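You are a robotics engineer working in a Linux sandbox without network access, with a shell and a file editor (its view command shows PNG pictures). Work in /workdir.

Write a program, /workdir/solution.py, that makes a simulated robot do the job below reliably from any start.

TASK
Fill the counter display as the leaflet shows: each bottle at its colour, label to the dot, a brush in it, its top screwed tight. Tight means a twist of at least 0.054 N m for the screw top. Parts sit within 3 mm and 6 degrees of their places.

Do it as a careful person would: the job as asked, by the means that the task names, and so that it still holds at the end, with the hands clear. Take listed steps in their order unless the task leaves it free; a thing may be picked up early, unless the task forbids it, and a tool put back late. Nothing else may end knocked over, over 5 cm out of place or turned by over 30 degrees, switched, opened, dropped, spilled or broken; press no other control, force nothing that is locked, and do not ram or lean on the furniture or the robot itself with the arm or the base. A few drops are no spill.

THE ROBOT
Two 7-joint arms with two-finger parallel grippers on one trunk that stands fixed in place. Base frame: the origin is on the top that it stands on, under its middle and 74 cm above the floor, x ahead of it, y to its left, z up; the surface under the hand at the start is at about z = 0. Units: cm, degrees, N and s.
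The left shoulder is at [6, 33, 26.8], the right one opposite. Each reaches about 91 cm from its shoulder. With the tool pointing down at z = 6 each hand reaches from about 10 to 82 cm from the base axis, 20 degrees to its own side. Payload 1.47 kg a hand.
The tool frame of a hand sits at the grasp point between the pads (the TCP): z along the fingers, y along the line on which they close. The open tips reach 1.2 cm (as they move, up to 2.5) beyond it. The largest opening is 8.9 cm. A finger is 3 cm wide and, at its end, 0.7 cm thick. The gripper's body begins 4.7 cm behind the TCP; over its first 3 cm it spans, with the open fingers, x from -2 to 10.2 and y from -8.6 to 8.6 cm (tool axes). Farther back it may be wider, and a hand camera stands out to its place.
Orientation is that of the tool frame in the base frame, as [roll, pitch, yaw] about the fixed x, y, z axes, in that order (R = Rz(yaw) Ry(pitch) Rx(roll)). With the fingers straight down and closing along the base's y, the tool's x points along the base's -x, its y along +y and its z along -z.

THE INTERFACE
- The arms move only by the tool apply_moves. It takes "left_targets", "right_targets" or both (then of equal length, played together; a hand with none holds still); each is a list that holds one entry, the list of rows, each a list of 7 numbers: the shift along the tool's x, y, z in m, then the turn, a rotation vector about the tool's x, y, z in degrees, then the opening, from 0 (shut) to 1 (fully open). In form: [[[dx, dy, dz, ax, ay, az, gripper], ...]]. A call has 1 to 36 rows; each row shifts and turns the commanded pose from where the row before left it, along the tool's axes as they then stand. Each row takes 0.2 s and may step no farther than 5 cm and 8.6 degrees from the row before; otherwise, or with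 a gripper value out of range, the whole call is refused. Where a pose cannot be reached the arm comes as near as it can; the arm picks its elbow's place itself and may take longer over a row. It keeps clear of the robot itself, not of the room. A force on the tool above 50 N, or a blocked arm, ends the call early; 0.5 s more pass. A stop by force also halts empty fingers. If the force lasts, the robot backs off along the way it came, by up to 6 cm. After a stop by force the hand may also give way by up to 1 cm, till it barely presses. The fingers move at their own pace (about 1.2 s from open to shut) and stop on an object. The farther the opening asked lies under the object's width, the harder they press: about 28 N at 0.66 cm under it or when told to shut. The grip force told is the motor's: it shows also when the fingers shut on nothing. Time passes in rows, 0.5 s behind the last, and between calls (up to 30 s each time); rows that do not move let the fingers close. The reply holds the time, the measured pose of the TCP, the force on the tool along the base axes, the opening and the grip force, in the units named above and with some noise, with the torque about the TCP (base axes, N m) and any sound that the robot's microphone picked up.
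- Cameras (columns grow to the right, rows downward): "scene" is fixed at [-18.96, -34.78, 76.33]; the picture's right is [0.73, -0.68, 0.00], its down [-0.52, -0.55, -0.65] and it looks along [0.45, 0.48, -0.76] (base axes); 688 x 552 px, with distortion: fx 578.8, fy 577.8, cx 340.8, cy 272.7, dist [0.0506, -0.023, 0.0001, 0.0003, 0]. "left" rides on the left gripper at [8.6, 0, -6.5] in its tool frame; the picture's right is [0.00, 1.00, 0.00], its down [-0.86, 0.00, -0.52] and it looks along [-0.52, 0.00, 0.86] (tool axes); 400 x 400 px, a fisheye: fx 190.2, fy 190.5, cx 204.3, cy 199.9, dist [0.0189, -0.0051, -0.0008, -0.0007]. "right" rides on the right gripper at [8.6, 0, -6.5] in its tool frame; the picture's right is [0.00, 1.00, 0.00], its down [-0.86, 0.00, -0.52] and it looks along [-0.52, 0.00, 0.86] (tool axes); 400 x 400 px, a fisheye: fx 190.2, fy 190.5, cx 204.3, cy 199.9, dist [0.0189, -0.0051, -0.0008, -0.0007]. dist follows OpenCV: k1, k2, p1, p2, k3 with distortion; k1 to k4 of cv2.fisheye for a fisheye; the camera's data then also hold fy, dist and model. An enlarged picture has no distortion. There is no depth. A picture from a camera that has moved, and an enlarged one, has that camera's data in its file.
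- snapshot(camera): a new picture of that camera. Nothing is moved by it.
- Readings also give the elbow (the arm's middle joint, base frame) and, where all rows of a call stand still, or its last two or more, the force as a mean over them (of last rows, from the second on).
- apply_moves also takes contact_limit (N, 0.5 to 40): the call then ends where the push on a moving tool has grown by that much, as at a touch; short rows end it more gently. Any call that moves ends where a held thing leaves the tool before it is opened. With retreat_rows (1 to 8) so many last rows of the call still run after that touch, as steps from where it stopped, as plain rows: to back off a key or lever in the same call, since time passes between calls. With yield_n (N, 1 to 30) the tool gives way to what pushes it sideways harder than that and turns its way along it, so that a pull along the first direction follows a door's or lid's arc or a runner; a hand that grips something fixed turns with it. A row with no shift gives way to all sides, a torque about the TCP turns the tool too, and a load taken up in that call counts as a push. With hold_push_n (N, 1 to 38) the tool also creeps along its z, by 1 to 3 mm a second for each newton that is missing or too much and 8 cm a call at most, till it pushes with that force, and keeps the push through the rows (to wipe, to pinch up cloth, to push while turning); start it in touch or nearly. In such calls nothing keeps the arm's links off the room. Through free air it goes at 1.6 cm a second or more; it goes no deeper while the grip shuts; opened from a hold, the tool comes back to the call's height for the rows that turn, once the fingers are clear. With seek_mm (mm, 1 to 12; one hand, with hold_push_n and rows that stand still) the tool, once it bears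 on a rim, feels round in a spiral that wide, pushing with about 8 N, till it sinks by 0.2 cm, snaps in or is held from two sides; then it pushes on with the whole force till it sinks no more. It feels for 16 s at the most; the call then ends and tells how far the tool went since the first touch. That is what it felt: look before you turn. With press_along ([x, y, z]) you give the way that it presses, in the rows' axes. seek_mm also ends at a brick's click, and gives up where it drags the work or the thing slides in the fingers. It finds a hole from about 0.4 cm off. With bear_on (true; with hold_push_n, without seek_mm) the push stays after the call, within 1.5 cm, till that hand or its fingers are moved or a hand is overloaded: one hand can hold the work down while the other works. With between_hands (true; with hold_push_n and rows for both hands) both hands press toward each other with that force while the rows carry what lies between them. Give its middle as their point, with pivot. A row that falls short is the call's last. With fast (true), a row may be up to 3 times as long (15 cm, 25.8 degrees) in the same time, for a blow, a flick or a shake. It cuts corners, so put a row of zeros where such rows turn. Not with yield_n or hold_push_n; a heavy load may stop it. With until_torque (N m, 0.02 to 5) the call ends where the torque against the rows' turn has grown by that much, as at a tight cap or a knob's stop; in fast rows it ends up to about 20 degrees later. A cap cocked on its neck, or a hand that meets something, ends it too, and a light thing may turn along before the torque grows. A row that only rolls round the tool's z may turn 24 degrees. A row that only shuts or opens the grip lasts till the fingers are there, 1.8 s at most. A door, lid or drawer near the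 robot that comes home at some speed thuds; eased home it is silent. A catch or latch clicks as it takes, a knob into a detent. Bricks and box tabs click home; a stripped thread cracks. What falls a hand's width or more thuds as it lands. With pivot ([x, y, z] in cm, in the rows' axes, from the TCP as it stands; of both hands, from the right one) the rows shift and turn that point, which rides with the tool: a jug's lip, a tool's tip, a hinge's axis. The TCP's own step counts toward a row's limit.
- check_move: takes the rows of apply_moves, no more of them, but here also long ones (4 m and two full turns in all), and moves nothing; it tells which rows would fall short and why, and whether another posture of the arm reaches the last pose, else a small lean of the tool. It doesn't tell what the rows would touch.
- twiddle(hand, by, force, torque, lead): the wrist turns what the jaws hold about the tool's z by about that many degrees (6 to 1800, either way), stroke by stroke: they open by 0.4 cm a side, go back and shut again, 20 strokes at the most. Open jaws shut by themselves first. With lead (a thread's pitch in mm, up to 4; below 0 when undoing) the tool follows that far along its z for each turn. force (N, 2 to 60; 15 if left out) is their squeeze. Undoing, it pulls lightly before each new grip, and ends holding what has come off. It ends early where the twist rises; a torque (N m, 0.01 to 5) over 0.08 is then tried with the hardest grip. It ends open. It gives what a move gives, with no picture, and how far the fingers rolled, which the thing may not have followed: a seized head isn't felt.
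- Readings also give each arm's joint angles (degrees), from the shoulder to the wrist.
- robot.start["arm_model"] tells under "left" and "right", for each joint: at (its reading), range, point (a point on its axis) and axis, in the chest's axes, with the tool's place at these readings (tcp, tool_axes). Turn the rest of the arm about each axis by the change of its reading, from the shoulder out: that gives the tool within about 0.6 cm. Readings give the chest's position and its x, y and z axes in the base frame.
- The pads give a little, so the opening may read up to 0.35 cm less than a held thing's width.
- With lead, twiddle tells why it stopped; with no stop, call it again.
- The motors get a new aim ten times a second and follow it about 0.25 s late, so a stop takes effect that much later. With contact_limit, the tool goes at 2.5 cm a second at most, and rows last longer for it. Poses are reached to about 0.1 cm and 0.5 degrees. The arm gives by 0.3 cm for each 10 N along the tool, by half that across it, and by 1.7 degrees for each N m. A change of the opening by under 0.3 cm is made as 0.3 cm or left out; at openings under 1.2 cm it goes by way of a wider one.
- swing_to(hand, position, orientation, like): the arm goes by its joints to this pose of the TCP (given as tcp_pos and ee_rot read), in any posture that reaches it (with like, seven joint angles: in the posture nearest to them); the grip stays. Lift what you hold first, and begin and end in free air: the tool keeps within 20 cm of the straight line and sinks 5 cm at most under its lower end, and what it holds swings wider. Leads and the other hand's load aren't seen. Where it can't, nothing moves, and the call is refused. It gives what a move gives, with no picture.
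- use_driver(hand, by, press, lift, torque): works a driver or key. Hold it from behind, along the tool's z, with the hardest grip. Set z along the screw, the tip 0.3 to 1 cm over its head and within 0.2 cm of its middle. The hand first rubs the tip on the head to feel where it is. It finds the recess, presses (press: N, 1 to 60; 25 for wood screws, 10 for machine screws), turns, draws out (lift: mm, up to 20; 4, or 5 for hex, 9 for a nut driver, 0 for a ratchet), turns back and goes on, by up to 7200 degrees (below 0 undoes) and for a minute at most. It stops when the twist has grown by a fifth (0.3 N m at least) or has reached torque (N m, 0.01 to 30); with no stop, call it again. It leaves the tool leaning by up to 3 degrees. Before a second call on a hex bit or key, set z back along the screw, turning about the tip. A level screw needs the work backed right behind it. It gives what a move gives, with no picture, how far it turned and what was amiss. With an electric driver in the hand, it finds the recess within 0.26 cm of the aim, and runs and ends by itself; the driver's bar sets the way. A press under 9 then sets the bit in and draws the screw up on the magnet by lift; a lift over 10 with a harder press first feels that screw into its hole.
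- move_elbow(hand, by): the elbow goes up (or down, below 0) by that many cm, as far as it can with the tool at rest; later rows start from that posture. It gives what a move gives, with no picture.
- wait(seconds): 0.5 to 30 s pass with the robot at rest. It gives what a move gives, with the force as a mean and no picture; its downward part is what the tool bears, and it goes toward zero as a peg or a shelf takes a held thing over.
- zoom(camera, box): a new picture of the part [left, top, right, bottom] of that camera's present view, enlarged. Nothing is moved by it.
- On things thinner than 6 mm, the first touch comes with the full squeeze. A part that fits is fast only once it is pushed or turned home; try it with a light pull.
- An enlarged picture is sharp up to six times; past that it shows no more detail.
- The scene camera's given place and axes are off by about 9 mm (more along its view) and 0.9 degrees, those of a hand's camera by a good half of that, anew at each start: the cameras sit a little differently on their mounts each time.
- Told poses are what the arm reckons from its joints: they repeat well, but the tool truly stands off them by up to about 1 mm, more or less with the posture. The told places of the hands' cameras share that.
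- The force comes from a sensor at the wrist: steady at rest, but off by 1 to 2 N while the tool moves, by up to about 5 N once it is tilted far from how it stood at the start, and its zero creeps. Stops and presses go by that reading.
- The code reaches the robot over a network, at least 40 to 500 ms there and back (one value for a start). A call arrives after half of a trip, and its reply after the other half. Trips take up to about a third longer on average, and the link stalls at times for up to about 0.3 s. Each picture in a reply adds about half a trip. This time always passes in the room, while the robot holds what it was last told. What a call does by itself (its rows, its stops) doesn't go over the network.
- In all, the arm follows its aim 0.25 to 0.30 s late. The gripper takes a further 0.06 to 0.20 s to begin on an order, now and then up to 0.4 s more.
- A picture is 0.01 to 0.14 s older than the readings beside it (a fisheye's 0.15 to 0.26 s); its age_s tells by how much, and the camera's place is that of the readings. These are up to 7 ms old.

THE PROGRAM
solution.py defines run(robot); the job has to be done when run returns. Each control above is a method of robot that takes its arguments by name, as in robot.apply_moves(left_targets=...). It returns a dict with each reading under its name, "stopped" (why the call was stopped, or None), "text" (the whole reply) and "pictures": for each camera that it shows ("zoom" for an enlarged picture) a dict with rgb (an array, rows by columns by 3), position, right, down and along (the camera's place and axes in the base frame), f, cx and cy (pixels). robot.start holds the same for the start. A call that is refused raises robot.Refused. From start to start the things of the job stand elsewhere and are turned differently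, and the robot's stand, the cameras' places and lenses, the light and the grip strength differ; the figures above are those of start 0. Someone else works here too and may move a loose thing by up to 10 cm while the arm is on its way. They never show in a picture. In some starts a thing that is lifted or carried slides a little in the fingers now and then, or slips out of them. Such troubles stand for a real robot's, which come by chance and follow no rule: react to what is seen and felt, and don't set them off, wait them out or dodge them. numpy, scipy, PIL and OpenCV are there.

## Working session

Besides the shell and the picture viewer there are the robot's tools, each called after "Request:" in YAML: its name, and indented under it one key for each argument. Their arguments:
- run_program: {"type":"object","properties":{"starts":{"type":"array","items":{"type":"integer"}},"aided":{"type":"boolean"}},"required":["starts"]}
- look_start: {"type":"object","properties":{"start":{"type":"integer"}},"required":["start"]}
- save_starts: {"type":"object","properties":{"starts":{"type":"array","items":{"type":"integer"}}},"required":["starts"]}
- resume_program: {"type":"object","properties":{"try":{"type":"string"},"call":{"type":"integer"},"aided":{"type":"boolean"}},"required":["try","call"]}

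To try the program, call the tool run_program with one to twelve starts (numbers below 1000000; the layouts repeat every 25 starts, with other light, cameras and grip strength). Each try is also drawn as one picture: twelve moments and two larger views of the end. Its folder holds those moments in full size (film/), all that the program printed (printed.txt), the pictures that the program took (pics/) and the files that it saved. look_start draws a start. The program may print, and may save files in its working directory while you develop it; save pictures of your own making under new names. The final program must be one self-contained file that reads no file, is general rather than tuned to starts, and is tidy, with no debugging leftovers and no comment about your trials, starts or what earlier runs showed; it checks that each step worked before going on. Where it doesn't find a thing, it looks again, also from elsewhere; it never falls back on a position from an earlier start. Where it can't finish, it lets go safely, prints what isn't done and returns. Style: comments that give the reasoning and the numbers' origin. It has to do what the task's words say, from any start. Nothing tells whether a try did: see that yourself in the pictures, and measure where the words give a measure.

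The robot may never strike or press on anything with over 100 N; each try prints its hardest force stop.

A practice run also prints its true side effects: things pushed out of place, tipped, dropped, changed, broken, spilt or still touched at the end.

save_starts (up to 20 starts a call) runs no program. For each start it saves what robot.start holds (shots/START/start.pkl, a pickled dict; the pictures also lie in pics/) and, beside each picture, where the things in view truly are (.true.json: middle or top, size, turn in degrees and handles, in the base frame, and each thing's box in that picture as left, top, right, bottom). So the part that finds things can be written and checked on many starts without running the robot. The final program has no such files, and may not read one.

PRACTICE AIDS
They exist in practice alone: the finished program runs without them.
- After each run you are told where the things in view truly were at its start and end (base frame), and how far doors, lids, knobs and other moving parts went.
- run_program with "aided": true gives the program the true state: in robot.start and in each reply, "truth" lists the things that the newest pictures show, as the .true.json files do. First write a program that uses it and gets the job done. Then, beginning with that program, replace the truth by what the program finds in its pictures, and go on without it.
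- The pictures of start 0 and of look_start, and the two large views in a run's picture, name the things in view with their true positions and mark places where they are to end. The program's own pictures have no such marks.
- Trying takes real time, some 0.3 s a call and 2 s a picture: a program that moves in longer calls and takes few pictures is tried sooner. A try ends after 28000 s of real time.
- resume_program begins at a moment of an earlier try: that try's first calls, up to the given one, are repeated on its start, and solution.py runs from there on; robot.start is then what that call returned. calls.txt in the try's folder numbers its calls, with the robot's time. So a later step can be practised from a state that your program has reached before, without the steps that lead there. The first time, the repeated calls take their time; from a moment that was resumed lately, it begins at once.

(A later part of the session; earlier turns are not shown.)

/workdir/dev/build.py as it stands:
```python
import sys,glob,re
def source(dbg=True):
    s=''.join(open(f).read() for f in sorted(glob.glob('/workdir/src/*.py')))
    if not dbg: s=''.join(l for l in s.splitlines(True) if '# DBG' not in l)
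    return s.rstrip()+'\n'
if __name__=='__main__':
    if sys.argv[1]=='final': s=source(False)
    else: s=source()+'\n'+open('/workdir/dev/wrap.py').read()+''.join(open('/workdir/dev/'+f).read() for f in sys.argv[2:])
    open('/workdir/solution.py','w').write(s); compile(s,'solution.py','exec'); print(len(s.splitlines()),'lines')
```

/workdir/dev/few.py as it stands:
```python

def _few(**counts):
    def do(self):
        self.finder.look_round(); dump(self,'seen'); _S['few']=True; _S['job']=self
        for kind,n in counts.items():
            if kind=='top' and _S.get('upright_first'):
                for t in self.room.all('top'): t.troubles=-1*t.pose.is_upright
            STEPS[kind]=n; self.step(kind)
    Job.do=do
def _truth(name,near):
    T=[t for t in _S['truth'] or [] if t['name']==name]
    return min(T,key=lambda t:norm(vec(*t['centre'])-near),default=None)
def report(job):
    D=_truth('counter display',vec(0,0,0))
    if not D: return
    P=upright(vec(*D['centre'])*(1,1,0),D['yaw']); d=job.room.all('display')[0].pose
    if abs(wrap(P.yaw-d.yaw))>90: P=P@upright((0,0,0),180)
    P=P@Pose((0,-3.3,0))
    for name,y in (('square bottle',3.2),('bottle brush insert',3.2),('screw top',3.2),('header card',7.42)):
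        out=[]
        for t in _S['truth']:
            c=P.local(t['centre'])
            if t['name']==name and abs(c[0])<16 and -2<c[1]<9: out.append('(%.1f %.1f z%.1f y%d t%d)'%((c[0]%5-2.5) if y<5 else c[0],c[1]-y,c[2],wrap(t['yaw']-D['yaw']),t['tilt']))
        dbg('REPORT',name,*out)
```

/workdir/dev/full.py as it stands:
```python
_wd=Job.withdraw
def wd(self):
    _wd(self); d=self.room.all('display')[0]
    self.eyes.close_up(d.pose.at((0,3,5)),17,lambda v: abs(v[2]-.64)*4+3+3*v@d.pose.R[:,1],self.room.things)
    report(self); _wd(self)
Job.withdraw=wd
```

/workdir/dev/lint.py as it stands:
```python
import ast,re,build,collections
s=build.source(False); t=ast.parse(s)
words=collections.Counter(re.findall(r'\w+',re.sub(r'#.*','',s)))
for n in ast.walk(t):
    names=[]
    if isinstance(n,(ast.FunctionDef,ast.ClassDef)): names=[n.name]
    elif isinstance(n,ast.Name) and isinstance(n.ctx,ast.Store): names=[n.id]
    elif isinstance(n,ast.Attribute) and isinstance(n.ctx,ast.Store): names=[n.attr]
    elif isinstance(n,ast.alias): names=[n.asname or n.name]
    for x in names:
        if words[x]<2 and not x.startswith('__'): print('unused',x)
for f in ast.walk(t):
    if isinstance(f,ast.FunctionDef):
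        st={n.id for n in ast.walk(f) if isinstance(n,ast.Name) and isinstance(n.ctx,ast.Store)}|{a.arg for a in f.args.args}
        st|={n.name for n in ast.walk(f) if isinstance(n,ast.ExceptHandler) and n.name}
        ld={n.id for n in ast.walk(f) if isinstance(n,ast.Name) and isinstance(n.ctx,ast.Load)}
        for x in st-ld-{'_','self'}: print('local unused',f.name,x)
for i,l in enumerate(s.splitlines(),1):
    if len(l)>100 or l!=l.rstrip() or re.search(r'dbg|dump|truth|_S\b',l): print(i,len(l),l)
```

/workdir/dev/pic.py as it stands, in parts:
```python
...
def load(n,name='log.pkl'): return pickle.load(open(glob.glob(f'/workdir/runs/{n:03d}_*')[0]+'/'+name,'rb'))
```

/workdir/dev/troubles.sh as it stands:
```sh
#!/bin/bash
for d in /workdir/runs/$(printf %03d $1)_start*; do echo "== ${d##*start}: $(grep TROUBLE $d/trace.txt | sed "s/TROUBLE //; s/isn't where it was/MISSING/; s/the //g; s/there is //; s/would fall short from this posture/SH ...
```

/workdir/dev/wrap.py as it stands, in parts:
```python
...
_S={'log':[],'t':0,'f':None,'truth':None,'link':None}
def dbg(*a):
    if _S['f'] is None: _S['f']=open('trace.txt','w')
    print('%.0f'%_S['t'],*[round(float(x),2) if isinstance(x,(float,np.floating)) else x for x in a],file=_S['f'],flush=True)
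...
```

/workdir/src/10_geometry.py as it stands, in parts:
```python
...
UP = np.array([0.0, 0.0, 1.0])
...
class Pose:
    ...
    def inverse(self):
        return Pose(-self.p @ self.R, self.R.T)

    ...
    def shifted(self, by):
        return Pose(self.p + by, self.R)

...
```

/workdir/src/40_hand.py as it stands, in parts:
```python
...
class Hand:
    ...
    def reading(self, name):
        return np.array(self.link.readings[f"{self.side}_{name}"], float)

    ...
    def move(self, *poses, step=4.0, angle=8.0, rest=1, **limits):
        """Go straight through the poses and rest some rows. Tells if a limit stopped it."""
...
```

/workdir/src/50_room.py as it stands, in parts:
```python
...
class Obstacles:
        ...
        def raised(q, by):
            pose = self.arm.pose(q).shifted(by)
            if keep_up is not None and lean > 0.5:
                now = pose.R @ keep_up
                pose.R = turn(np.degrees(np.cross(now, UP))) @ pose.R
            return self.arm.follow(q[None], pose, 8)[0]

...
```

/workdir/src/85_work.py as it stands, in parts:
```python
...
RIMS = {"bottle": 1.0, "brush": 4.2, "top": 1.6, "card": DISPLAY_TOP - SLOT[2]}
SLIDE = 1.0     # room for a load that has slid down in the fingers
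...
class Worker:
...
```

```bash
cd /workdir; for s in 418 424 427; do echo == $s; grep  "feel brush\|held brush\|forced\|TROUBLE\|TAKE brush" runs/062_start$s/trace.txt | cut -c1-100; done
```

```text
== 418
606 TAKE brush 0 [ 19.78 -24.46   5.5 ] right lean 15.0 [ 32. -44.  -1. 165.   0.  74.   2.]
647 forced 0.7 0 3.04
648 held brush 1.18 0.1 0.12 0.91
654 feel brush 0.0 0.0 -0.01
658 TAKE brush 1 [ 15.9  -25.43   5.5 ] right lean 30.0 [ 37. -28.   4. 158.  -0.  81.  -4.]
689 forced -0.7 0 3.07
690 held brush 1.16 0.04 0.24 1.41
696 feel brush 0.0 0.0 -0.03
699 TAKE brush 2 [ 20.63 -27.86   5.5 ] right lean 15.0 [ 20. -46.   3. 166.  -0.  75.  -8.]
739 forced 0 0.7 3.07
740 held brush 1.17 0.11 0.06 0.92
746 feel brush 0.0 0.0 -0.01
750 TAKE brush 3 [ 16.75 -28.82   5.5 ] right lean 30.0 [ 21. -31.   4. 159.   0.  81.  -5.]
776 forced 0.55 0.55 3.04
777 held brush 1.08 0.01 0.23 1.4
782 feel brush 0.0 0.0 -0.05
786 TAKE brush 4 [ 21.48 -31.25   5.5 ] right lean 15.0 [  7. -47.   6. 167.  -0.  75. -18.]
821 forced 0.8 0 3.04
822 held brush 1.14 0.26 -0.15 0.91
828 feel brush 0.0 0.0 -0.02
832 TAKE brush 5 [ 17.6  -32.22   5.5 ] right lean 30.0 [-10. -31.   2. 160.   5.  81.   6.]
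856 forced -0.5 -0.55 3.08
857 held brush 1.2 -0.16 0.06 1.41
863 feel brush 0.0 0.0 -0.03
== 424
593 TAKE brush 0 [ 23.15 -44.52   5.5 ] right lean 15.0 [-26. -34.  -0. 159.  -6.  68. 160.]
630 forced 0.7 0 3.08
631 held brush 1.22 -0.01 0.0 0.5
637 feel brush 0.0 0.0 -0.06
640 TAKE brush 1 [ 26.95 -45.76   5.5 ] right lean 0.03 [-31. -42.  -0. 166.  -0.  56.  92.]
677 forced -0.7 0 4.17
678 held brush 1.18 -0.0 0.03 0.74
684 feel brush 0.0 0.0 -0.06
688 TAKE brush 2 [ 22.07 -47.85   5.5 ] right lean 0.03 [-43. -51.   0. 170.   0.  61.  95.]
724 forced 0 0.7 3.09
725 held brush 1.16 -0.13 0.13 0.73
730 feel brush 0.0 0.0 -0.01
734 TAKE brush 3 [ 25.87 -49.09   5.5 ] right lean 15.0 [-35. -23.   3. 152.  -7.  65. 155.]
770 forced 0.55 0.55 3.06
771 held brush 1.11 -0.01 0.06 0.5
777 feel brush 0.0 0.0 -0.04
781 TAKE brush 4 [ 20.99 -51.18   5.5 ] right lean 15.0 [-44. -27.   1. 155.  -6.  66. 158.]
814 forced 0.8 0 3.05
815 held brush 1.11 -0.05 0.0 0.5
821 feel brush 0.0 0.0 -0.04
824 TAKE brush 5 [ 24.79 -52.42   5.5 ] right lean 15.0 [-39. -19.  -1. 148.  -7.  65. 161.]
857 forced -0.5 -0.55 4.14
858 held brush 1.16 -0.07 0.12 0.5
864 feel brush 0.0 0.0 -0.05
== 427
491 TAKE brush 0 [ 18.13 -41.95   5.5 ] right lean 15.0 [-36. -48.   1. 167.  -0.  76.  -4.]
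525 forced 0.7 0 3.08
526 held brush 1.13 0.14 0.06 0.97
531 feel brush 0.0 0.0 -0.03
534 TAKE brush 1 [ 14.25 -42.92   5.5 ] right lean 30.0 [-24. -34.   1. 162. -11.  80. -18.]
563 forced -0.7 0 4.16
564 held brush 1.16 0.05 -0.06 1.51
570 feel brush 0.0 0.0 -0.06
573 TAKE brush 2 [ 18.98 -45.35   5.5 ] right lean 15.0 [-43. -39.  -1. 162.   0.  72.   2.]
605 forced 0 0.7 3.07
606 held brush 1.11 0.17 0.04 0.96
611 feel brush 0.0 0.0 -0.03
615 TAKE brush 3 [ 15.1  -46.31   5.5 ] right lean 15.0 [-56. -45.   3. 165.   0.  74.  -8.]
645 forced 0.55 0.55 3.06
646 held brush 1.1 0.18 0.03 0.97
651 feel brush 0.0 0.0 -0.04
655 TAKE brush 4 [ 19.83 -48.74   5.5 ] right lean 15.0 [ -44.  -36.  -15.  160.   -0.   67. -144.]
687 forced 0.8 0 3.08
688 held brush 1.13 -0.01 0.0 0.47
693 feel brush 0.0 0.0 -0.01
697 TAKE brush 5 [ 15.95 -49.71   5.5 ] right lean 15.0 [ -57.  -41.  -14.  163.    0.   69. -141.]
726 forced -0.5 -0.55 4.12
727 held brush 1.14 -0.09 0.1 0.47
733 feel brush 0.0 0.0 -0.05
```

```bash
cd /workdir/dev; cat > br.py <<'EOF'
_S['nb']=0
_dip=Worker.dip_in
def _forced(self,hand,place):
    if not getattr(hand.load,'forced',False):
        hand.load.forced=True
        al,push=[(1.1,-1.0),(-1.1,1.0),(1.1,-1.6),(-1.1,1.6)][_S['nb']%4]; _S['nb']+=1
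        tool = place @ hand.hold.inverse(); w=np.cross(tool.R[:, 1], UP)
        aim = tool.shifted(al * w)
        hand.move(aim.raised(RIMS["brush"] + SLIDE), rest=0)
        hand.move(aim.raised(3.3))
        hand.move(hand.aim.shifted(push*w),step=0.2)
        dbg("forced",al,push,hand.reading('wrist_force'))
        hand.move(hand.aim.raised(3), rest=0)
    return _dip(self,hand,place)
Worker.dip_in=_forced
_few(bottle=4,brush=4)
EOF
python3 build.py dev few.py full.py br.py
```

```text
3263 lines
```

Request:
run_program:
  starts: [425,443]
  aided: true

```text
start 425: the program ran to its end; ended at 737 s after 442 calls; force stops 0; side effects: none; picture: runs/063_start425/film.png
truly, at the start (base frame, cm): counter display middle [27.2, 20.8, 1.1], turned -135.0 degrees; square bottle middle [25.1, 67.2, 2.5], turned -108.0 degrees; bottle brush insert middle [19.5, -2.2, 3.4], turned -57.0 degrees; square bottle middle [0.6, -14.2, 2.5], turned -24.0 degrees; bottle brush insert middle [21.4, -5.2, 3.4], turned -57.0 degrees; square bottle middle [38.0, 52.0, 2.5], turned -110.0 degrees; bottle brush insert middle [23.3, -8.1, 3.4], turned -57.0 degrees; square bottle middle [11.8, 56.5, 2.5], turned -119.0 degrees; bottle brush insert middle [22.9, -0.1, 3.4], turned -57.0 degrees; square bottle middle [43.8, 57.1, 2.5], turned 94.0 degrees; bottle brush insert middle [24.8, -3.0, 3.4], turned -57.0 degrees; square bottle middle [17.6, -14.8, 2.5], turned -111.0 degrees; bottle brush insert middle [26.6, -6.0, 3.4], turned -57.0 degrees; header card middle [37.8, -7.2, 6.1], turned -87.0 degrees; screw top middle [13.1, 43.3, 1.7], turned -76.0 degrees; screw top middle [21.1, 50.8, 1.0], turned 136.0 degrees
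truly, at the end (base frame, cm): counter display middle [27.3, 20.8, 1.1], turned -135.0 degrees; square bottle middle [25.1, 67.2, 2.5], turned -108.0 degrees; bottle brush insert middle [25.4, 19.0, 4.5], turned -18.0 degrees; square bottle middle [32.6, 26.1, 3.7], turned -135.0 degrees; bottle brush insert middle [18.4, 12.0, 4.5], turned -48.0 degrees; square bottle middle [29.0, 22.6, 3.7], turned -136.0 degrees; bottle brush insert middle [23.3, -8.0, 3.4], turned -57.0 degrees; square bottle middle [25.4, 19.0, 3.7], turned -136.0 degrees; bottle brush insert middle [32.6, 26.1, 4.5], turned 10.0 degrees; square bottle middle [43.8, 57.1, 2.5], turned 94.0 degrees; bottle brush insert middle [29.1, 22.6, 4.5], turned 17.0 degrees; square bottle middle [18.4, 12.0, 3.7], turned -135.0 degrees; bottle brush insert middle [26.6, -5.8, 3.4], turned -57.0 degrees; header card middle [37.8, -7.2, 6.1], turned -87.0 degrees; screw top middle [13.1, 43.3, 1.7], turned -76.0 degrees; screw top middle [21.1, 50.8, 1.0], turned 136.0 degrees
The display is filled.

start 443: the program ran to its end; ended at 822 s after 506 calls; force stops 0; side effects: none; picture: runs/063_start443/film.png
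truly, at the start (base frame, cm): counter display middle [21.3, -1.6, 1.1], turned -89.0 degrees; square bottle middle [9.5, 23.9, 2.5], turned -108.0 degrees; bottle brush insert middle [16.0, -25.7, 3.4], turned -74.0 degrees; square bottle middle [22.2, -41.2, 2.5], turned 70.0 degrees; bottle brush insert middle [17.0, -29.1, 3.4], turned -74.0 degrees; square bottle middle [27.3, 35.4, 2.5], turned 111.0 degrees; bottle brush insert middle [17.9, -32.5, 3.4], turned -74.0 degrees; square bottle middle [6.1, 16.9, 2.5], turned 146.0 degrees; bottle brush insert middle [19.9, -24.6, 3.4], turned -74.0 degrees; square bottle middle [40.8, 21.3, 2.5], turned -41.0 degrees; bottle brush insert middle [20.8, -28.0, 3.4], turned -74.0 degrees; square bottle middle [42.2, -31.8, 2.5], turned -167.0 degrees; bottle brush insert middle [21.8, -31.4, 3.4], turned -74.0 degrees; header card middle [33.2, -25.2, 6.1], turned -95.0 degrees; screw top middle [5.1, 10.7, 1.0], turned -173.0 degrees; screw top middle [13.8, 27.3, 1.7], turned -88.0 degrees
truly, at the end (base frame, cm): counter display middle [21.3, -1.6, 1.1], turned -89.0 degrees; square bottle middle [21.0, 10.9, 3.7], turned -89.0 degrees; bottle brush insert middle [21.2, 0.9, 4.5], turned -31.0 degrees; square bottle middle [22.2, -41.2, 2.5], turned 70.0 degrees; bottle brush insert middle [21.4, -9.1, 4.5], turned -176.0 degrees; square bottle middle [21.2, 0.9, 3.7], turned -88.0 degrees; bottle brush insert middle [17.8, -32.3, 3.4], turned -75.0 degrees; square bottle middle [21.3, -4.1, 3.7], turned -89.0 degrees; bottle brush insert middle [21.0, 10.8, 4.5], turned 30.0 degrees; square bottle middle [21.5, -9.0, 3.7], turned -89.0 degrees; bottle brush insert middle [21.3, -4.1, 4.5], turned -11.0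 degrees; square bottle middle [42.2, -31.8, 2.5], turned -167.0 degrees; bottle brush insert middle [21.6, -31.2, 3.4], turned -75.0 degrees; header card middle [33.2, -25.2, 6.1], turned -95.0 degrees; screw top middle [5.1, 10.7, 1.0], turned -173.0 degrees; screw top middle [13.8, 27.3, 1.7], turned -88.0 degrees
The display is filled.
```

```bash
cd /workdir; for s in 425 443; do echo == $s; grep  "feel brush\|held brush\|forced\|TROUBLE\|TAKE brush\|REPORT\|GLITCH" runs/063_start$s/trace.txt | cut -c1-140; done
```

```text
== 425
459 TAKE brush 1 [22.82  0.11  5.5 ] left lean 0.03 [ 63. -13.   0. 145.   0.  48.  95.]
498 forced 1.1 -1.0 [ 0.1 -0.3  1. ]
499 held brush 1.06 0.03 -0.04 0.73
504 feel brush 0.0 0.0 3.33
505 held brush 1.1 0.2 0.04 0.73
511 feel brush -0.25 0.0 0.03
515 TAKE brush 2 [24.68 -2.86  5.5 ] left lean 0.03 [ 63.  -6.  -0. 138.  -0.  48.  95.]
558 forced -1.1 1.0 [-0.3  1.1  0.6]
559 held brush 1.08 -0.13 0.04 0.73
565 feel brush 0.0 0.0 -0.03
569 TAKE brush 3 [19.43 -2.01  5.5 ] left lean 0.03 [ 69. -12.  -0. 144.  -0.  48.  86.]
611 forced 1.1 -1.6 [-0.7 -0.6  0.2]
612 held brush 1.0 0.49 0.06 0.74
614 TROUBLE the brush sits askew in the fingers
619 held brush 1.19 -0.02 -0.01 0.57
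624 feel brush 0.0 0.0 3.37
625 held brush 1.19 0.07 -0.03 0.57
628 feel brush -0.25 0.0 4.37
630 held brush 1.18 0.09 -0.02 0.57
634 feel brush 0.25 0.0 3.31
635 held brush 1.17 0.18 -0.04 0.57
641 feel brush 0.0 -0.25 -0.0
645 TAKE brush 5 [21.28 -4.98  5.5 ] left lean 0.03 [ 68.  -5.   0. 137.   0.  48.  85.]
689 forced -1.1 1.6 [ 0.1  1.8 -0.6]
690 held brush 1.23 -0.49 0.0 0.73
692 TROUBLE the brush sits askew in the fingers
698 held brush 1.07 -0.01 0.0 0.93
702 feel brush 0.0 0.0 3.33
703 held brush 1.16 -0.13 -0.09 0.93
708 feel brush -0.25 0.0 3.33
709 held brush 1.19 -0.17 0.0 0.93
715 feel brush 0.25 0.0 0.0
731 REPORT square bottle (0.0 0.1 z3.7 y0 t0) (0.0 0.0 z3.7 y-1 t0) (0.1 0.0 z3.7 y-1 t0) (0.0 0.0 z3.7 y0 t0)
731 REPORT bottle brush insert (0.1 0.0 z4.5 y117 t0) (0.0 0.0 z4.5 y87 t0) (0.0 0.1 z4.5 y145 t0) (-0.0 0.1 z4.5 y152 t0)
731 REPORT screw top
731 REPORT header card
== 443
561 TAKE brush 0 [ 19.78 -24.46   5.5 ] left lean 0.03 [77. 27.  0. 94. -0. 59. 76.]
604 forced 1.1 -1.0 [-0.3 -0.1  1.4]
606 held brush 1.22 0.1 0.05 0.7
610 feel brush 0.0 0.0 3.4
611 held brush 1.19 0.13 -0.02 0.7
615 feel brush -0.25 0.0 3.34
616 held brush 1.21 0.5 -0.01 0.69
618 TROUBLE the brush sits askew in the fingers
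624 held brush 1.2 0.02 0.0 0.54
630 feel brush 0.0 0.0 -0.02
634 TAKE brush 2 [ 15.9  -25.43   5.5 ] left lean 15.0 [ 76.  21.  -1. 105.  18.  48. 108.]
666 forced -1.1 1.0 [-0.4  1.6  1.5]
668 held brush 1.16 -0.25 -0.08 0.94
674 feel brush 0.0 0.0 0.02
678 TAKE brush 3 [ 20.63 -27.86   5.5 ] left lean 0.03 [76. 35.  0. 82. -0. 63. 90.]
718 forced 1.1 -1.6 [0.1 0.4 1.1]
719 held brush 1.18 0.58 -0.01 0.69
720 TROUBLE the brush sits askew in the fingers
726 held brush 1.0 0.02 0.02 0.51
730 feel brush 0.0 0.0 4.32
731 held brush 1.03 0.03 0.0 0.51
734 feel brush -0.25 0.0 4.42
736 held brush 1.02 0.04 -0.02 0.51
742 feel brush 0.25 0.0 0.06
746 TAKE brush 4 [ 16.75 -28.82   5.5 ] left lean 30.0 [29. 41. 49. 95. -0. 51. 98.]
782 forced -1.1 1.6 [-0.7  0.6  0.5]
783 held brush 1.15 -0.72 0.19 1.43
785 TROUBLE the brush sits askew in the fingers
798 feel brush 0.0 0.0 -0.01
816 REPORT square bottle (-0.0 0.0 z3.7 y0 t0) (-0.0 0.0 z3.7 y1 t0) (-0.0 0.1 z3.7 y0 t0) (-0.1 0.2 z3.7 y0 t0)
816 REPORT bottle brush insert (-0.0 0.0 z4.5 y58 t0) (0.0 0.1 z4.5 y-87 t0) (0.1 0.0 z4.5 y119 t0) (-0.0 0.1 z4.5 y78 t0)
816 REPORT screw top
816 REPORT header card
```

```bash
cd /workdir/dev; python3 build.py final; python3 lint.py; cp -r ../src ../src_bak13; python3 build.py dev few.py full.py
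```

```text
3106 lines
unused run
3247 lines
```

Request:
run_program:
  starts: [426,428,429,430,431,432,433,434,435,436,437,438]
  aided: true

```text
start 426: the program ran to its end; ended at 2028 s after 1048 calls; force stops 0; side effects: none; picture: runs/064_start426/film.png
truly, at the start (base frame, cm): counter display middle [21.3, -11.2, 1.1], turned -87.0 degrees; square bottle middle [19.6, 35.4, 2.5], turned 161.0 degrees; bottle brush insert middle [22.4, -32.7, 3.4], turned -112.0 degrees; square bottle middle [6.2, -50.0, 2.5], turned -22.0 degrees; bottle brush insert middle [21.0, -35.9, 3.4], turned -112.0 degrees; square bottle middle [42.2, 22.1, 2.5], turned -44.0 degrees; bottle brush insert middle [19.7, -39.1, 3.4], turned -112.0 degrees; square bottle middle [32.2, 10.1, 2.5], turned -79.0 degrees; bottle brush insert middle [26.1, -34.2, 3.4], turned -112.0 degrees; square bottle middle [24.3, 26.1, 2.5], turned 70.0 degrees; bottle brush insert middle [24.7, -37.4, 3.4], turned -112.0 degrees; square bottle middle [13.8, -47.9, 2.5], turned -60.0 degrees; header card middle [34.8, -30.8, 6.1], turned -87.0 degrees; screw top middle [6.4, 6.4, 1.0], turned 139.0 degrees; screw top middle [12.1, 17.4, 1.0], turned 133.0 degrees; screw top middle [18.9, 12.2, 1.0], turned 81.0 degrees
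truly, at the end (base frame, cm): counter display middle [21.3, -11.2, 1.1], turned -87.0 degrees; square bottle middle [20.7, 1.3, 3.7], turned -86.0 degrees; square bottle middle [20.9, -3.7, 3.7], turned -87.0 degrees; square bottle middle [21.1, -8.7, 3.7], turned -86.0 degrees; square bottle middle [21.4, -13.7, 3.7], turned -87.0 degrees; square bottle middle [21.6, -18.7, 3.7], turned -86.0 degrees; square bottle middle [21.9, -23.7, 3.7], turned -86.0 degrees; header card middle [25.5, -11.1, 6.3], turned -87.0 degrees; screw top middle [21.1, -8.7, 6.7], turned -160.0 degrees; screw top middle [21.6, -18.7, 6.7], turned -54.0 degrees; screw top middle [20.9, -3.7, 6.7], turned 119.0 degrees; screw top middle [21.9, -23.7, 6.7], turned -153.0 degrees; screw top middle [21.4, -13.7, 6.7], turned -53.0 degrees; screw top middle [20.7, 1.3, 6.7], turned 68.0 degrees
The display is filled.

start 428: the program ran to its end; ended at 1671 s after 1056 calls; force stops 0; side effects: none; picture: runs/064_start428/film.png
truly, at the start (base frame, cm): counter display middle [23.5, -21.4, 1.1], turned 91.0 degrees; square bottle middle [6.8, 11.8, 2.5], turned -62.0 degrees; bottle brush insert middle [20.5, -41.5, 3.4], turned -90.0 degrees; square bottle middle [10.8, -45.5, 2.5], turned 82.0 degrees; bottle brush insert middle [20.5, -45.0, 3.4], turned -90.0 degrees; square bottle middle [38.3, -1.0, 2.5], turned 34.0 degrees; bottle brush insert middle [20.5, -48.5, 3.4], turned -90.0 degrees; square bottle middle [13.7, 15.0, 2.5], turned 54.0 degrees; bottle brush insert middle [24.5, -41.5, 3.4], turned -90.0 degrees; square bottle middle [27.5, 20.1, 2.5], turned 130.0 degrees; bottle brush insert middle [24.5, -45.0, 3.4], turned -90.0 degrees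; square bottle middle [19.4, -62.5, 2.5], turned 165.0 degrees; bottle brush insert middle [24.5, -48.5, 3.4], turned -90.0 degrees; header card middle [36.0, -43.9, 6.1], turned -83.0 degrees; screw top middle [30.9, 4.0, 1.0], turned -94.0 degrees; screw top middle [10.5, -1.7, 1.7], turned -117.0 degrees
truly, at the end (base frame, cm): counter display middle [23.5, -21.4, 1.1], turned 91.0 degrees; square bottle middle [23.7, -33.9, 3.7], turned 91.0 degrees; bottle brush insert middle [23.5, -29.0, 4.5], turned -29.0 degrees; square bottle middle [23.5, -29.0, 3.7], turned 91.0 degrees; bottle brush insert middle [23.5, -24.0, 4.5], turned -30.0 degrees; square bottle middle [23.5, -23.9, 3.7], turned 91.0 degrees; bottle brush insert middle [23.3, -8.9, 4.5], turned 34.0 degrees; square bottle middle [23.4, -18.9, 3.7], turned 92.0 degrees; bottle brush insert middle [23.7, -33.9, 4.5], turned -58.0 degrees; square bottle middle [23.4, -13.9, 3.7], turned 92.0 degrees; bottle brush insert middle [23.4, -19.0, 4.5], turned -30.0 degrees; square bottle middle [23.3, -8.9, 3.7], turned 92.0 degrees; bottle brush insert middle [23.4, -13.9, 4.5], turned -13.0 degrees; header card middle [19.3, -21.5, 6.3], turned 91.0 degrees; screw top middle [23.4, -18.9, 6.7], turned 68.0 degrees; screw top middle [23.5, -23.9, 6.7], turned -146.0 degrees
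The display is filled.

start 429: the program ran to its end; ended at 1757 s after 1046 calls; force stops 0; side effects: none; picture: runs/064_start429/film.png
truly, at the start (base frame, cm): counter display middle [18.8, -1.0, 1.1], turned -101.0 degrees; square bottle middle [22.9, 37.4, 2.5], turned -25.0 degrees; bottle brush insert middle [18.5, -23.7, 3.4], turned -80.0 degrees; square bottle middle [12.1, -42.5, 2.5], turned -11.0 degrees; bottle brush insert middle [19.1, -27.1, 3.4], turned -80.0 degrees; square bottle middle [39.6, 20.1, 2.5], turned 2.0 degrees; bottle brush insert middle [19.7, -30.6, 3.4], turned -80.0 degrees; square bottle middle [18.5, 32.2, 2.5], turned -84.0 degrees; bottle brush insert middle [22.4, -23.0, 3.4], turned -80.0 degrees; square bottle middle [30.5, 41.6, 2.5], turned -14.0 degrees; bottle brush insert middle [23.0, -26.4, 3.4], turned -80.0 degrees; square bottle middle [31.4, -38.4, 2.5], turned -168.0 degrees; bottle brush insert middle [23.6, -29.9, 3.4], turned -80.0 degrees; header card middle [38.7, -17.8, 6.1], turned -102.0 degrees; screw top middle [21.2, 20.9, 1.7], turned -104.0 degrees; screw top middle [14.8, 23.1, 1.7], turned -96.0 degrees
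truly, at the end (base frame, cm): counter display middle [18.8, -1.0, 1.1], turned -101.0 degrees; square bottle middle [21.2, 11.3, 3.7], turned -100.0 degrees; bottle brush insert middle [20.3, 6.4, 4.5], turned -12.0 degrees; square bottle middle [20.2, 6.4, 3.7], turned -100.0 degrees; bottle brush insert middle [18.3, -3.5, 4.5], turned -10.0 degrees; square bottle middle [19.3, 1.5, 3.7], turned -100.0 degrees; bottle brush insert middle [16.5, -13.2, 4.5], turned -6.0 degrees; square bottle middle [18.4, -3.4, 3.7], turned -100.0 degrees; bottle brush insert middle [21.2, 11.2, 4.5], turned -11.0 degrees; square bottle middle [17.4, -8.3, 3.7], turned -100.0 degrees; bottle brush insert middle [19.3, 1.5, 4.5], turned -10.0 degrees; square bottle middle [16.5, -13.2, 3.7], turned -100.0 degrees; bottle brush insert middle [17.4, -8.3, 4.5], turned -9.0 degrees; header card middle [23.0, -1.8, 6.3], turned -101.0 degrees; screw top middle [20.2, 6.4, 6.7], turned -52.0 degrees; screw top middle [19.3, 1.5, 6.7], turned -137.0 degrees
The display is filled.

start 430: the program ran to its end; ended at 1896 s after 1174 calls; force stops 0; side effects: none; picture: runs/064_start430/film.png
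truly, at the start (base frame, cm): counter display middle [16.5, 16.2, 1.1], turned 19.0 degrees; square bottle middle [4.3, 49.5, 2.5], turned 76.0 degrees; bottle brush insert middle [16.4, -7.6, 3.4], turned -96.0 degrees; square bottle middle [-5.0, -9.9, 2.5], turned 55.0 degrees; bottle brush insert middle [16.0, -11.1, 3.4], turned -96.0 degrees; square bottle middle [21.1, 48.4, 2.5], turned 55.0 degrees; bottle brush insert middle [15.7, -14.6, 3.4], turned -96.0 degrees; square bottle middle [4.4, 42.6, 2.5], turned -80.0 degrees; bottle brush insert middle [20.4, -8.0, 3.4], turned -96.0 degrees; square bottle middle [27.0, 56.4, 2.5], turned -173.0 degrees; bottle brush insert middle [20.0, -11.5, 3.4], turned -96.0 degrees; square bottle middle [16.2, -28.7, 2.5], turned -150.0 degrees; bottle brush insert middle [19.6, -15.0, 3.4], turned -96.0 degrees; header card middle [30.5, -11.5, 6.1], turned -71.0 degrees; screw top middle [18.1, 39.5, 1.7], turned -109.0 degrees; screw top middle [-1.9, 40.6, 1.0], turned 9.0 degrees
truly, at the end (base frame, cm): counter display middle [16.5, 16.2, 1.1], turned 19.0 degrees; square bottle middle [4.7, 12.0, 3.7], turned 20.0 degrees; square bottle middle [9.5, 13.7, 3.7], turned 20.0 degrees; square bottle middle [14.2, 15.4, 3.7], turned 20.0 degrees; bottle brush insert middle [23.6, 18.6, 4.5], turned -77.0 degrees; square bottle middle [18.9, 17.0, 3.7], turned 20.0 degrees; square bottle middle [23.6, 18.6, 3.7], turned 20.0 degrees; square bottle middle [28.3, 20.3, 3.7], turned 20.0 degrees; bottle brush insert middle [28.3, 20.4, 4.5], turned -39.0 degrees; header card middle [15.1, 20.2, 6.3], turned 19.0 degrees; screw top middle [14.2, 15.4, 6.7], turned 151.0 degrees; screw top middle [18.9, 17.0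, 6.7], turned -56.0 degrees; screw top middle [4.7, 12.0, 6.7], turned -173.0 degrees; screw top middle [28.3, 20.3, 6.7], turned -53.0 degrees; screw top middle [9.5, 13.7, 6.7], turned -65.0 degrees; screw top middle [23.6, 18.6, 6.7], turned -68.0 degrees
The display is filled.

start 431: the program ran to its end; ended at 1665 s after 1036 calls; force stops 0; side effects: none; picture: runs/064_start431/film.png
truly, at the start (base frame, cm): counter display middle [15.8, -8.5, 1.1], turned -90.0 degrees; square bottle middle [36.6, 23.6, 2.5], turned 53.0 degrees; bottle brush insert middle [20.8, -28.9, 3.4], turned -95.0 degrees; square bottle middle [14.2, -44.9, 2.5], turned 100.0 degrees; bottle brush insert middle [20.5, -32.4, 3.4], turned -95.0 degrees; square bottle middle [29.6, 16.1, 2.5], turned -104.0 degrees; bottle brush insert middle [20.2, -35.9, 3.4], turned -95.0 degrees; square bottle middle [13.2, 25.0, 2.5], turned -138.0 degrees; bottle brush insert middle [24.8, -29.3, 3.4], turned -95.0 degrees; square bottle middle [29.0, 29.3, 2.5], turned 63.0 degrees; bottle brush insert middle [24.5, -32.8, 3.4], turned -95.0 degrees; square bottle middle [31.6, -42.4, 2.5], turned -114.0 degrees; bottle brush insert middle [24.1, -36.3, 3.4], turned -95.0 degrees; header card middle [35.0, -26.1, 6.1], turned -84.0 degrees; screw top middle [9.4, 13.0, 1.0], turned -80.0 degrees; screw top middle [6.1, 6.3, 1.7], turned -122.0 degrees
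truly, at the end (base frame, cm): counter display middle [15.8, -8.5, 1.1], turned -90.0 degrees; square bottle middle [15.9, 4.0, 3.7], turned -90.0 degrees; square bottle middle [15.9, -1.0, 3.7], turned -90.0 degrees; square bottle middle [15.8, -6.0, 3.7], turned -90.0 degrees; square bottle middle [15.8, -11.0, 3.7], turned -90.0 degrees; square bottle middle [15.8, -16.0, 3.7], turned -90.0 degrees; square bottle middle [15.7, -21.0, 3.7], turned -90.0 degrees; header card middle [20.0, -8.5, 6.3], turned -90.0 degrees; screw top middle [15.8, -6.0, 6.7], turned -19.0 degrees; screw top middle [15.9, 4.0, 6.7], turned -118.0 degrees; screw top middle [15.9, -1.0, 6.7], turned -13.0 degrees; screw top middle [15.8, -16.0, 6.7], turned -87.0 degrees; screw top middle [15.8, -11.0, 6.7], turned -27.0 degrees; screw top middle [15.7, -21.0, 6.7], turned -24.0 degrees
The display is filled.

start 432: the program ran to its end; ended at 2105 s after 1250 calls; force stops 0; side effects: none; picture: runs/064_start432/film.png
truly, at the start (base frame, cm): counter display middle [19.1, 8.2, 1.1], turned -88.0 degrees; square bottle middle [15.1, 57.8, 2.5], turned -122.0 degrees; bottle brush insert middle [19.7, -15.1, 3.4], turned -95.0 degrees; square bottle middle [5.2, -24.0, 2.5], turned 110.0 degrees; bottle brush insert middle [19.4, -18.6, 3.4], turned -95.0 degrees; square bottle middle [44.4, 36.7, 2.5], turned 7.0 degrees; bottle brush insert middle [19.1, -22.1, 3.4], turned -95.0 degrees; square bottle middle [19.6, 47.6, 2.5], turned -100.0 degrees; bottle brush insert middle [23.7, -15.4, 3.4], turned -95.0 degrees; square bottle middle [26.6, 55.6, 2.5], turned -54.0 degrees; bottle brush insert middle [23.4, -18.9, 3.4], turned -95.0 degrees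; square bottle middle [26.9, -33.1, 2.5], turned -34.0 degrees; bottle brush insert middle [23.1, -22.4, 3.4], turned -95.0 degrees; header card middle [32.2, -12.1, 6.1], turned -87.0 degrees; screw top middle [28.3, 24.6, 1.7], turned -72.0 degrees; screw top middle [17.1, 31.0, 1.0], turned 82.0 degrees
truly, at the end (base frame, cm): counter display middle [19.1, 8.2, 1.1], turned -88.0 degrees; square bottle middle [18.7, 20.7, 3.7], turned -88.0 degrees; bottle brush insert middle [18.7, 20.7, 4.5], turned -59.0 degrees; square bottle middle [18.9, 15.7, 3.7], turned -88.0 degrees; bottle brush insert middle [19.0, 10.7, 4.5], turned -60.0 degrees; square bottle middle [19.0, 10.7, 3.7], turned -88.0 degrees; bottle brush insert middle [19.3, 0.7, 4.5], turned -124.0 degrees; square bottle middle [19.1, 5.7, 3.7], turned -88.0 degrees; bottle brush insert middle [18.9, 15.7, 4.5], turned -93.0 degrees; square bottle middle [19.3, 0.7, 3.7], turned -88.0 degrees; bottle brush insert middle [19.1, 5.7, 4.5], turned -93.0 degrees; square bottle middle [19.4, -4.3, 3.7], turned -87.0 degrees; bottle brush insert middle [19.4, -4.3, 4.5], turned -124.0 degrees; header card middle [23.2, 8.4, 6.3], turned -88.0 degrees; screw top middle [18.7, 20.7, 6.7], turned 25.0 degrees; screw top middle [18.9, 15.7, 6.7], turned 142.0 degrees
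The display is filled.

start 433: the program ran to its end; ended at 1896 s after 1102 calls; force stops 0; side effects: none; picture: runs/064_start433/film.png
truly, at the start (base frame, cm): counter display middle [25.1, 10.1, 1.1], turned -150.0 degrees; square bottle middle [16.0, 46.9, 2.5], turned 136.0 degrees; bottle brush insert middle [18.2, -16.7, 3.4], turned -58.0 degrees; square bottle middle [19.2, -38.6, 2.5], turned 120.0 degrees; bottle brush insert middle [20.1, -19.7, 3.4], turned -58.0 degrees; square bottle middle [39.6, 43.2, 2.5], turned -95.0 degrees; bottle brush insert middle [21.9, -22.6, 3.4], turned -58.0 degrees; square bottle middle [25.7, 44.9, 2.5], turned 58.0 degrees; bottle brush insert middle [21.6, -14.6, 3.4], turned -58.0 degrees; square bottle middle [34.7, 54.7, 2.5], turned 66.0 degrees; bottle brush insert middle [23.5, -17.6, 3.4], turned -58.0 degrees; square bottle middle [28.8, -29.7, 2.5], turned 146.0 degrees; bottle brush insert middle [25.3, -20.5, 3.4], turned -58.0 degrees; header card middle [37.0, -13.8, 6.1], turned -95.0 degrees; screw top middle [16.8, 37.4, 1.0], turned -14.0 degrees; screw top middle [4.1, 19.4, 1.0], turned 73.0 degrees
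truly, at the end (base frame, cm): counter display middle [25.1, 10.0, 1.1], turned -150.0 degrees; square bottle middle [36.0, 16.3, 3.7], turned -149.0 degrees; square bottle middle [31.6, 13.8, 3.7], turned -149.0 degrees; square bottle middle [27.3, 11.3, 3.7], turned -149.0 degrees; square bottle middle [23.0, 8.8, 3.7], turned -149.0 degrees; square bottle middle [18.7, 6.3, 3.7], turned -149.0 degrees; square bottle middle [14.3, 3.7, 3.7], turned -149.0 degrees; bottle brush insert middle [18.7, 6.3, 4.5], turned -4.0 degrees; header card middle [27.3, 6.4, 6.3], turned -150.0 degrees; screw top middle [18.7, 6.3, 6.7], turned -36.0 degrees; screw top middle [36.0, 16.3, 6.7], turned -54.0 degrees; screw top middle [27.3, 11.3, 6.7], turned -42.0 degrees; screw top middle [23.0, 8.8, 6.7], turned -66.0 degrees; screw top middle [31.6, 13.8, 6.7], turned -96.0 degrees; screw top middle [14.3, 3.7, 6.7], turned -87.0 degrees
The display is filled.

start 434: the program ran to its end; ended at 1651 s after 1051 calls; force stops 0; side effects: none; picture: runs/064_start434/film.png
truly, at the start (base frame, cm): counter display middle [26.6, 13.7, 1.1], turned -175.0 degrees; square bottle middle [8.9, 47.4, 2.5], turned -142.0 degrees; bottle brush insert middle [17.9, -3.4, 3.4], turned -98.0 degrees; square bottle middle [8.8, -16.9, 2.5], turned 126.0 degrees; bottle brush insert middle [17.4, -6.9, 3.4], turned -98.0 degrees; square bottle middle [26.7, 54.5, 2.5], turned 155.0 degrees; bottle brush insert middle [17.0, -10.3, 3.4], turned -98.0 degrees; square bottle middle [16.1, 43.0, 2.5], turned -147.0 degrees; bottle brush insert middle [21.9, -4.0, 3.4], turned -98.0 degrees; square bottle middle [37.5, 58.7, 2.5], turned -118.0 degrees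; bottle brush insert middle [21.4, -7.4, 3.4], turned -98.0 degrees; square bottle middle [29.0, -23.4, 2.5], turned -4.0 degrees; bottle brush insert middle [20.9, -10.9, 3.4], turned -98.0 degrees; header card middle [37.7, -7.7, 6.1], turned -109.0 degrees; screw top middle [2.4, 21.8, 1.0], turned -158.0 degrees; screw top middle [34.9, 40.0, 1.0], turned -151.0 degrees
truly, at the end (base frame, cm): counter display middle [26.6, 13.7, 1.1], turned -175.0 degrees; square bottle middle [39.0, 14.7, 3.7], turned -174.0 degrees; square bottle middle [34.0, 14.2, 3.7], turned -175.0 degrees; bottle brush insert middle [24.1, 13.5, 4.5], turned -85.0 degrees; square bottle middle [29.0, 13.8, 3.7], turned -175.0 degrees; square bottle middle [24.1, 13.4, 3.7], turned -175.0 degrees; square bottle middle [19.1, 13.0, 3.7], turned -175.0 degrees; square bottle middle [14.1, 12.7, 3.7], turned -175.0 degrees; header card middle [26.9, 9.4, 6.3], turned -176.0 degrees; screw top middle [39.0, 14.7, 6.7], turned 29.0 degrees; screw top middle [24.1, 13.4, 6.7], turned -87.0 degrees; screw top middle [29.0, 13.8, 6.7], turned -74.0 degrees; screw top middle [14.1, 12.7, 6.7], turned -175.0 degrees; screw top middle [34.0, 14.2, 6.7], turned -61.0 degrees; screw top middle [19.1, 13.0, 6.7], turned -108.0 degrees
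The display is filled.

start 435: the program ran to its end; ended at 2037 s after 1150 calls; force stops 0; side effects: none; picture: runs/064_start435/film.png
truly, at the start (base frame, cm): counter display middle [18.9, 8.9, 1.1], turned -89.0 degrees; square bottle middle [11.8, 47.5, 2.5], turned 19.0 degrees; bottle brush insert middle [18.2, -16.1, 3.4], turned -69.0 degrees; square bottle middle [7.6, -21.1, 2.5], turned -91.0 degrees; bottle brush insert middle [19.5, -19.4, 3.4], turned -69.0 degrees; square bottle middle [36.8, 40.1, 2.5], turned -50.0 degrees; bottle brush insert middle [20.7, -22.7, 3.4], turned -69.0 degrees; square bottle middle [20.2, 39.8, 2.5], turned -147.0 degrees; bottle brush insert middle [21.9, -14.7, 3.4], turned -69.0 degrees; square bottle middle [42.7, 42.1, 2.5], turned 26.0 degrees; bottle brush insert middle [23.2, -17.9, 3.4], turned -69.0 degrees; square bottle middle [19.5, -34.9, 2.5], turned 119.0 degrees; bottle brush insert middle [24.5, -21.2, 3.4], turned -69.0 degrees; header card middle [37.7, -8.8, 6.1], turned -94.0 degrees; screw top middle [4.9, 21.4, 1.0], turned -41.0 degrees; screw top middle [19.1, 32.7, 1.0], turned -149.0 degrees
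truly, at the end (base frame, cm): counter display middle [18.9, 8.9, 1.1], turned -89.0 degrees; square bottle middle [18.6, 21.4, 3.7], turned -88.0 degrees; square bottle middle [18.7, 16.4, 3.7], turned -88.0 degrees; square bottle middle [18.9, 11.4, 3.7], turned -88.0 degrees; square bottle middle [19.0, 6.4, 3.7], turned -88.0 degrees; square bottle middle [19.1, 1.4, 3.7], turned -88.0 degrees; square bottle middle [19.2, -3.5, 3.7], turned -88.0 degrees; header card middle [23.1, 9.1, 6.3], turned -89.0 degrees; screw top middle [18.9, 11.4, 6.7], turned 176.0 degrees; screw top middle [18.7, 16.4, 6.7], turned -112.0 degrees; screw top middle [19.0, 6.4, 6.7], turned -108.0 degrees; screw top middle [18.6, 21.4, 6.7], turned 34.0 degrees; screw top middle [19.1, 1.4, 6.7], turned -79.0 degrees; screw top middle [19.2, -3.5, 6.7], turned -39.0 degrees
The display is filled.

start 436: the program ran to its end; ended at 1713 s after 1073 calls; force stops 0; side effects: none; picture: runs/064_start436/film.png
truly, at the start (base frame, cm): counter display middle [20.1, 8.9, 1.1], turned -88.0 degrees; square bottle middle [15.4, 57.4, 2.5], turned -84.0 degrees; bottle brush insert middle [15.2, -13.7, 3.4], turned -81.0 degrees; square bottle middle [9.5, -22.3, 2.5], turned 25.0 degrees; bottle brush insert middle [15.8, -17.2, 3.4], turned -81.0 degrees; square bottle middle [38.9, 33.6, 2.5], turned -96.0 degrees; bottle brush insert middle [16.3, -20.6, 3.4], turned -81.0 degrees; square bottle middle [19.7, 41.3, 2.5], turned 177.0 degrees; bottle brush insert middle [19.1, -13.1, 3.4], turned -81.0 degrees; square bottle middle [33.8, 38.9, 2.5], turned 101.0 degrees; bottle brush insert middle [19.7, -16.5, 3.4], turned -81.0 degrees; square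 bottle middle [36.7, -37.1, 2.5], turned 7.0 degrees; bottle brush insert middle [20.3, -20.0, 3.4], turned -81.0 degrees; header card middle [36.1, -5.7, 6.1], turned -61.0 degrees; screw top middle [4.1, 19.7, 1.0], turned 106.0 degrees; screw top middle [15.0, 35.0, 1.0], turned 102.0 degrees
truly, at the end (base frame, cm): counter display middle [20.1, 8.9, 1.1], turned -88.0 degrees; square bottle middle [19.6, 21.4, 3.7], turned -87.0 degrees; bottle brush insert middle [19.8, 16.3, 4.5], turned -42.0 degrees; square bottle middle [19.8, 16.4, 3.7], turned -87.0 degrees; bottle brush insert middle [20.1, 6.3, 4.5], turned -115.0 degrees; square bottle middle [20.0, 11.3, 3.7], turned -87.0 degrees; bottle brush insert middle [20.5, -3.6, 4.5], turned -115.0 degrees; square bottle middle [20.2, 6.3, 3.7], turned -87.0 degrees; square bottle middle [20.4, 1.3, 3.7], turned -87.0 degrees; square bottle middle [20.6, -3.6, 3.7], turned -87.0 degrees; header card middle [24.3, 9.0, 6.3], turned -88.0 degrees; screw top middle [19.6, 21.4, 6.7], turned -119.0 degrees; screw top middle [20.6, -3.6, 6.7], turned -72.0 degrees; screw top middle [19.8, 16.4, 6.7], turned -16.0 degrees; screw top middle [20.0, 11.3, 6.7], turned -173.0 degrees; screw top middle [20.4, 1.3, 6.7], turned -73.0 degrees
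The display is filled.

start 437: the program ran to its end; ended at 2065 s after 1176 calls; force stops 0; side effects: none; picture: runs/064_start437/film.png
truly, at the start (base frame, cm): counter display middle [23.5, -20.0, 1.1], turned -90.0 degrees; square bottle middle [7.1, 17.1, 2.5], turned -156.0 degrees; bottle brush insert middle [21.2, -41.9, 3.4], turned -97.0 degrees; square bottle middle [24.9, -59.2, 2.5], turned 70.0 degrees; bottle brush insert middle [20.7, -45.4, 3.4], turned -97.0 degrees; square bottle middle [26.8, 12.1, 2.5], turned 7.0 degrees; bottle brush insert middle [20.3, -48.9, 3.4], turned -97.0 degrees; square bottle middle [10.4, 2.6, 2.5], turned 124.0 degrees; bottle brush insert middle [25.1, -42.4, 3.4], turned -97.0 degrees; square bottle middle [28.6, 19.6, 2.5], turned 153.0 degrees; bottle brush insert middle [24.7, -45.9, 3.4], turned -97.0 degrees; square bottle middle [17.2, -57.9, 2.5], turned -37.0 degrees; bottle brush insert middle [24.3, -49.4, 3.4], turned -97.0 degrees; header card middle [31.9, -47.7, 6.1], turned -91.0 degrees; screw top middle [11.5, -9.1, 1.0], turned 104.0 degrees; screw top middle [18.1, 0.5, 1.0], turned 141.0 degrees
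truly, at the end (base frame, cm): counter display middle [23.5, -20.0, 1.1], turned -90.0 degrees; square bottle middle [23.5, -7.5, 3.7], turned -89.0 degrees; square bottle middle [23.5, -12.5, 3.7], turned -90.0 degrees; square bottle middle [23.5, -17.5, 3.7], turned -89.0 degrees; square bottle middle [23.5, -22.5, 3.7], turned -89.0 degrees; square bottle middle [23.5, -27.5, 3.7], turned -89.0 degrees; square bottle middle [23.5, -32.5, 3.7], turned -90.0 degrees; header card middle [28.0, -20.0, 6.3], turned -90.0 degrees; screw top middle [23.5, -22.5, 6.7], turned 137.0 degrees; screw top middle [23.5, -12.5, 6.7], turned -165.0 degrees; screw top middle [23.5, -27.5, 6.7], turned -98.0 degrees; screw top middle [23.5, -32.5, 6.7], turned -85.0 degrees; screw top middle [23.5, -7.5, 6.7], turned 95.0 degrees; screw top middle [23.5, -17.5, 6.7], turned -54.0 degrees
The display is filled.

start 438: the program ran to its end; ended at 1958 s after 1201 calls; force stops 0; side effects: none; picture: runs/064_start438/film.png
truly, at the start (base frame, cm): counter display middle [23.2, -0.6, 1.1], turned -85.0 degrees; square bottle middle [12.9, 40.9, 2.5], turned 80.0 degrees; bottle brush insert middle [22.5, -21.0, 3.4], turned -99.0 degrees; square bottle middle [9.7, -12.7, 2.5], turned 169.0 degrees; bottle brush insert middle [22.0, -24.5, 3.4], turned -99.0 degrees; square bottle middle [14.5, 27.6, 2.5], turned -159.0 degrees; bottle brush insert middle [21.4, -27.9, 3.4], turned -99.0 degrees; square bottle middle [21.1, 33.4, 2.5], turned -99.0 degrees; bottle brush insert middle [26.5, -21.6, 3.4], turned -99.0 degrees; square bottle middle [15.7, 34.8, 2.5], turned 4.0 degrees; bottle brush insert middle [25.9, -25.1, 3.4], turned -99.0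 degrees; square bottle middle [25.1, -36.4, 2.5], turned -23.0 degrees; bottle brush insert middle [25.4, -28.6, 3.4], turned -99.0 degrees; header card middle [35.6, -29.7, 6.1], turned -88.0 degrees; screw top middle [12.5, 10.0, 1.0], turned 140.0 degrees; screw top middle [12.5, 21.7, 1.7], turned -62.0 degrees
truly, at the end (base frame, cm): counter display middle [23.2, -0.6, 1.1], turned -85.0 degrees; square bottle middle [22.1, 11.8, 3.7], turned -84.0 degrees; bottle brush insert middle [22.1, 11.8, 4.5], turned -127.0 degrees; square bottle middle [22.6, 6.8, 3.7], turned -84.0 degrees; bottle brush insert middle [23.0, 1.8, 4.5], turned -115.0 degrees; square bottle middle [23.0, 1.9, 3.7], turned -84.0 degrees; bottle brush insert middle [23.9, -8.1, 4.5], turned -146.0 degrees; square bottle middle [23.4, -3.1, 3.7], turned -84.0 degrees; bottle brush insert middle [22.6, 6.8, 4.5], turned -117.0 degrees; square bottle middle [23.9, -8.1, 3.7], turned -84.0 degrees; bottle brush insert middle [23.4, -3.1, 4.5], turned -115.0 degrees; square bottle middle [24.3, -13.1, 3.7], turned -84.0 degrees; bottle brush insert middle [24.3, -13.1, 4.5], turned -145.0 degrees; header card middle [27.4, -0.2, 6.3], turned -85.0 degrees; screw top middle [23.0, 1.9, 6.7], turned 118.0 degrees; screw top middle [23.9, -8.1, 6.7], turned -141.0 degrees
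The display is filled.
```

```bash
cd /workdir; W=300 dev/troubles.sh 64; grep -h "feel brush" runs/064*/trace.txt | awk '{print $4,$5,($6>1.2)}' | sort | uniq -c; grep -h "held brush" runs/064*/trace.txt | wc -l
```

```text
== 426: 
== 428: 
== 429: 
== 430: 412 a bottle MISSING;
== 431: 
== 432: 320 a bottle MISSING;588,
== 433: 360 a bottle MISSING;945 a top doesn't get tight;
== 434: 
== 435: 595 a bottle MISSING;
== 436: 
== 437: 391 a bottle MISSING;
== 438: 303 a bottle MISSING;
     72 0.0 0.0 0
72
```

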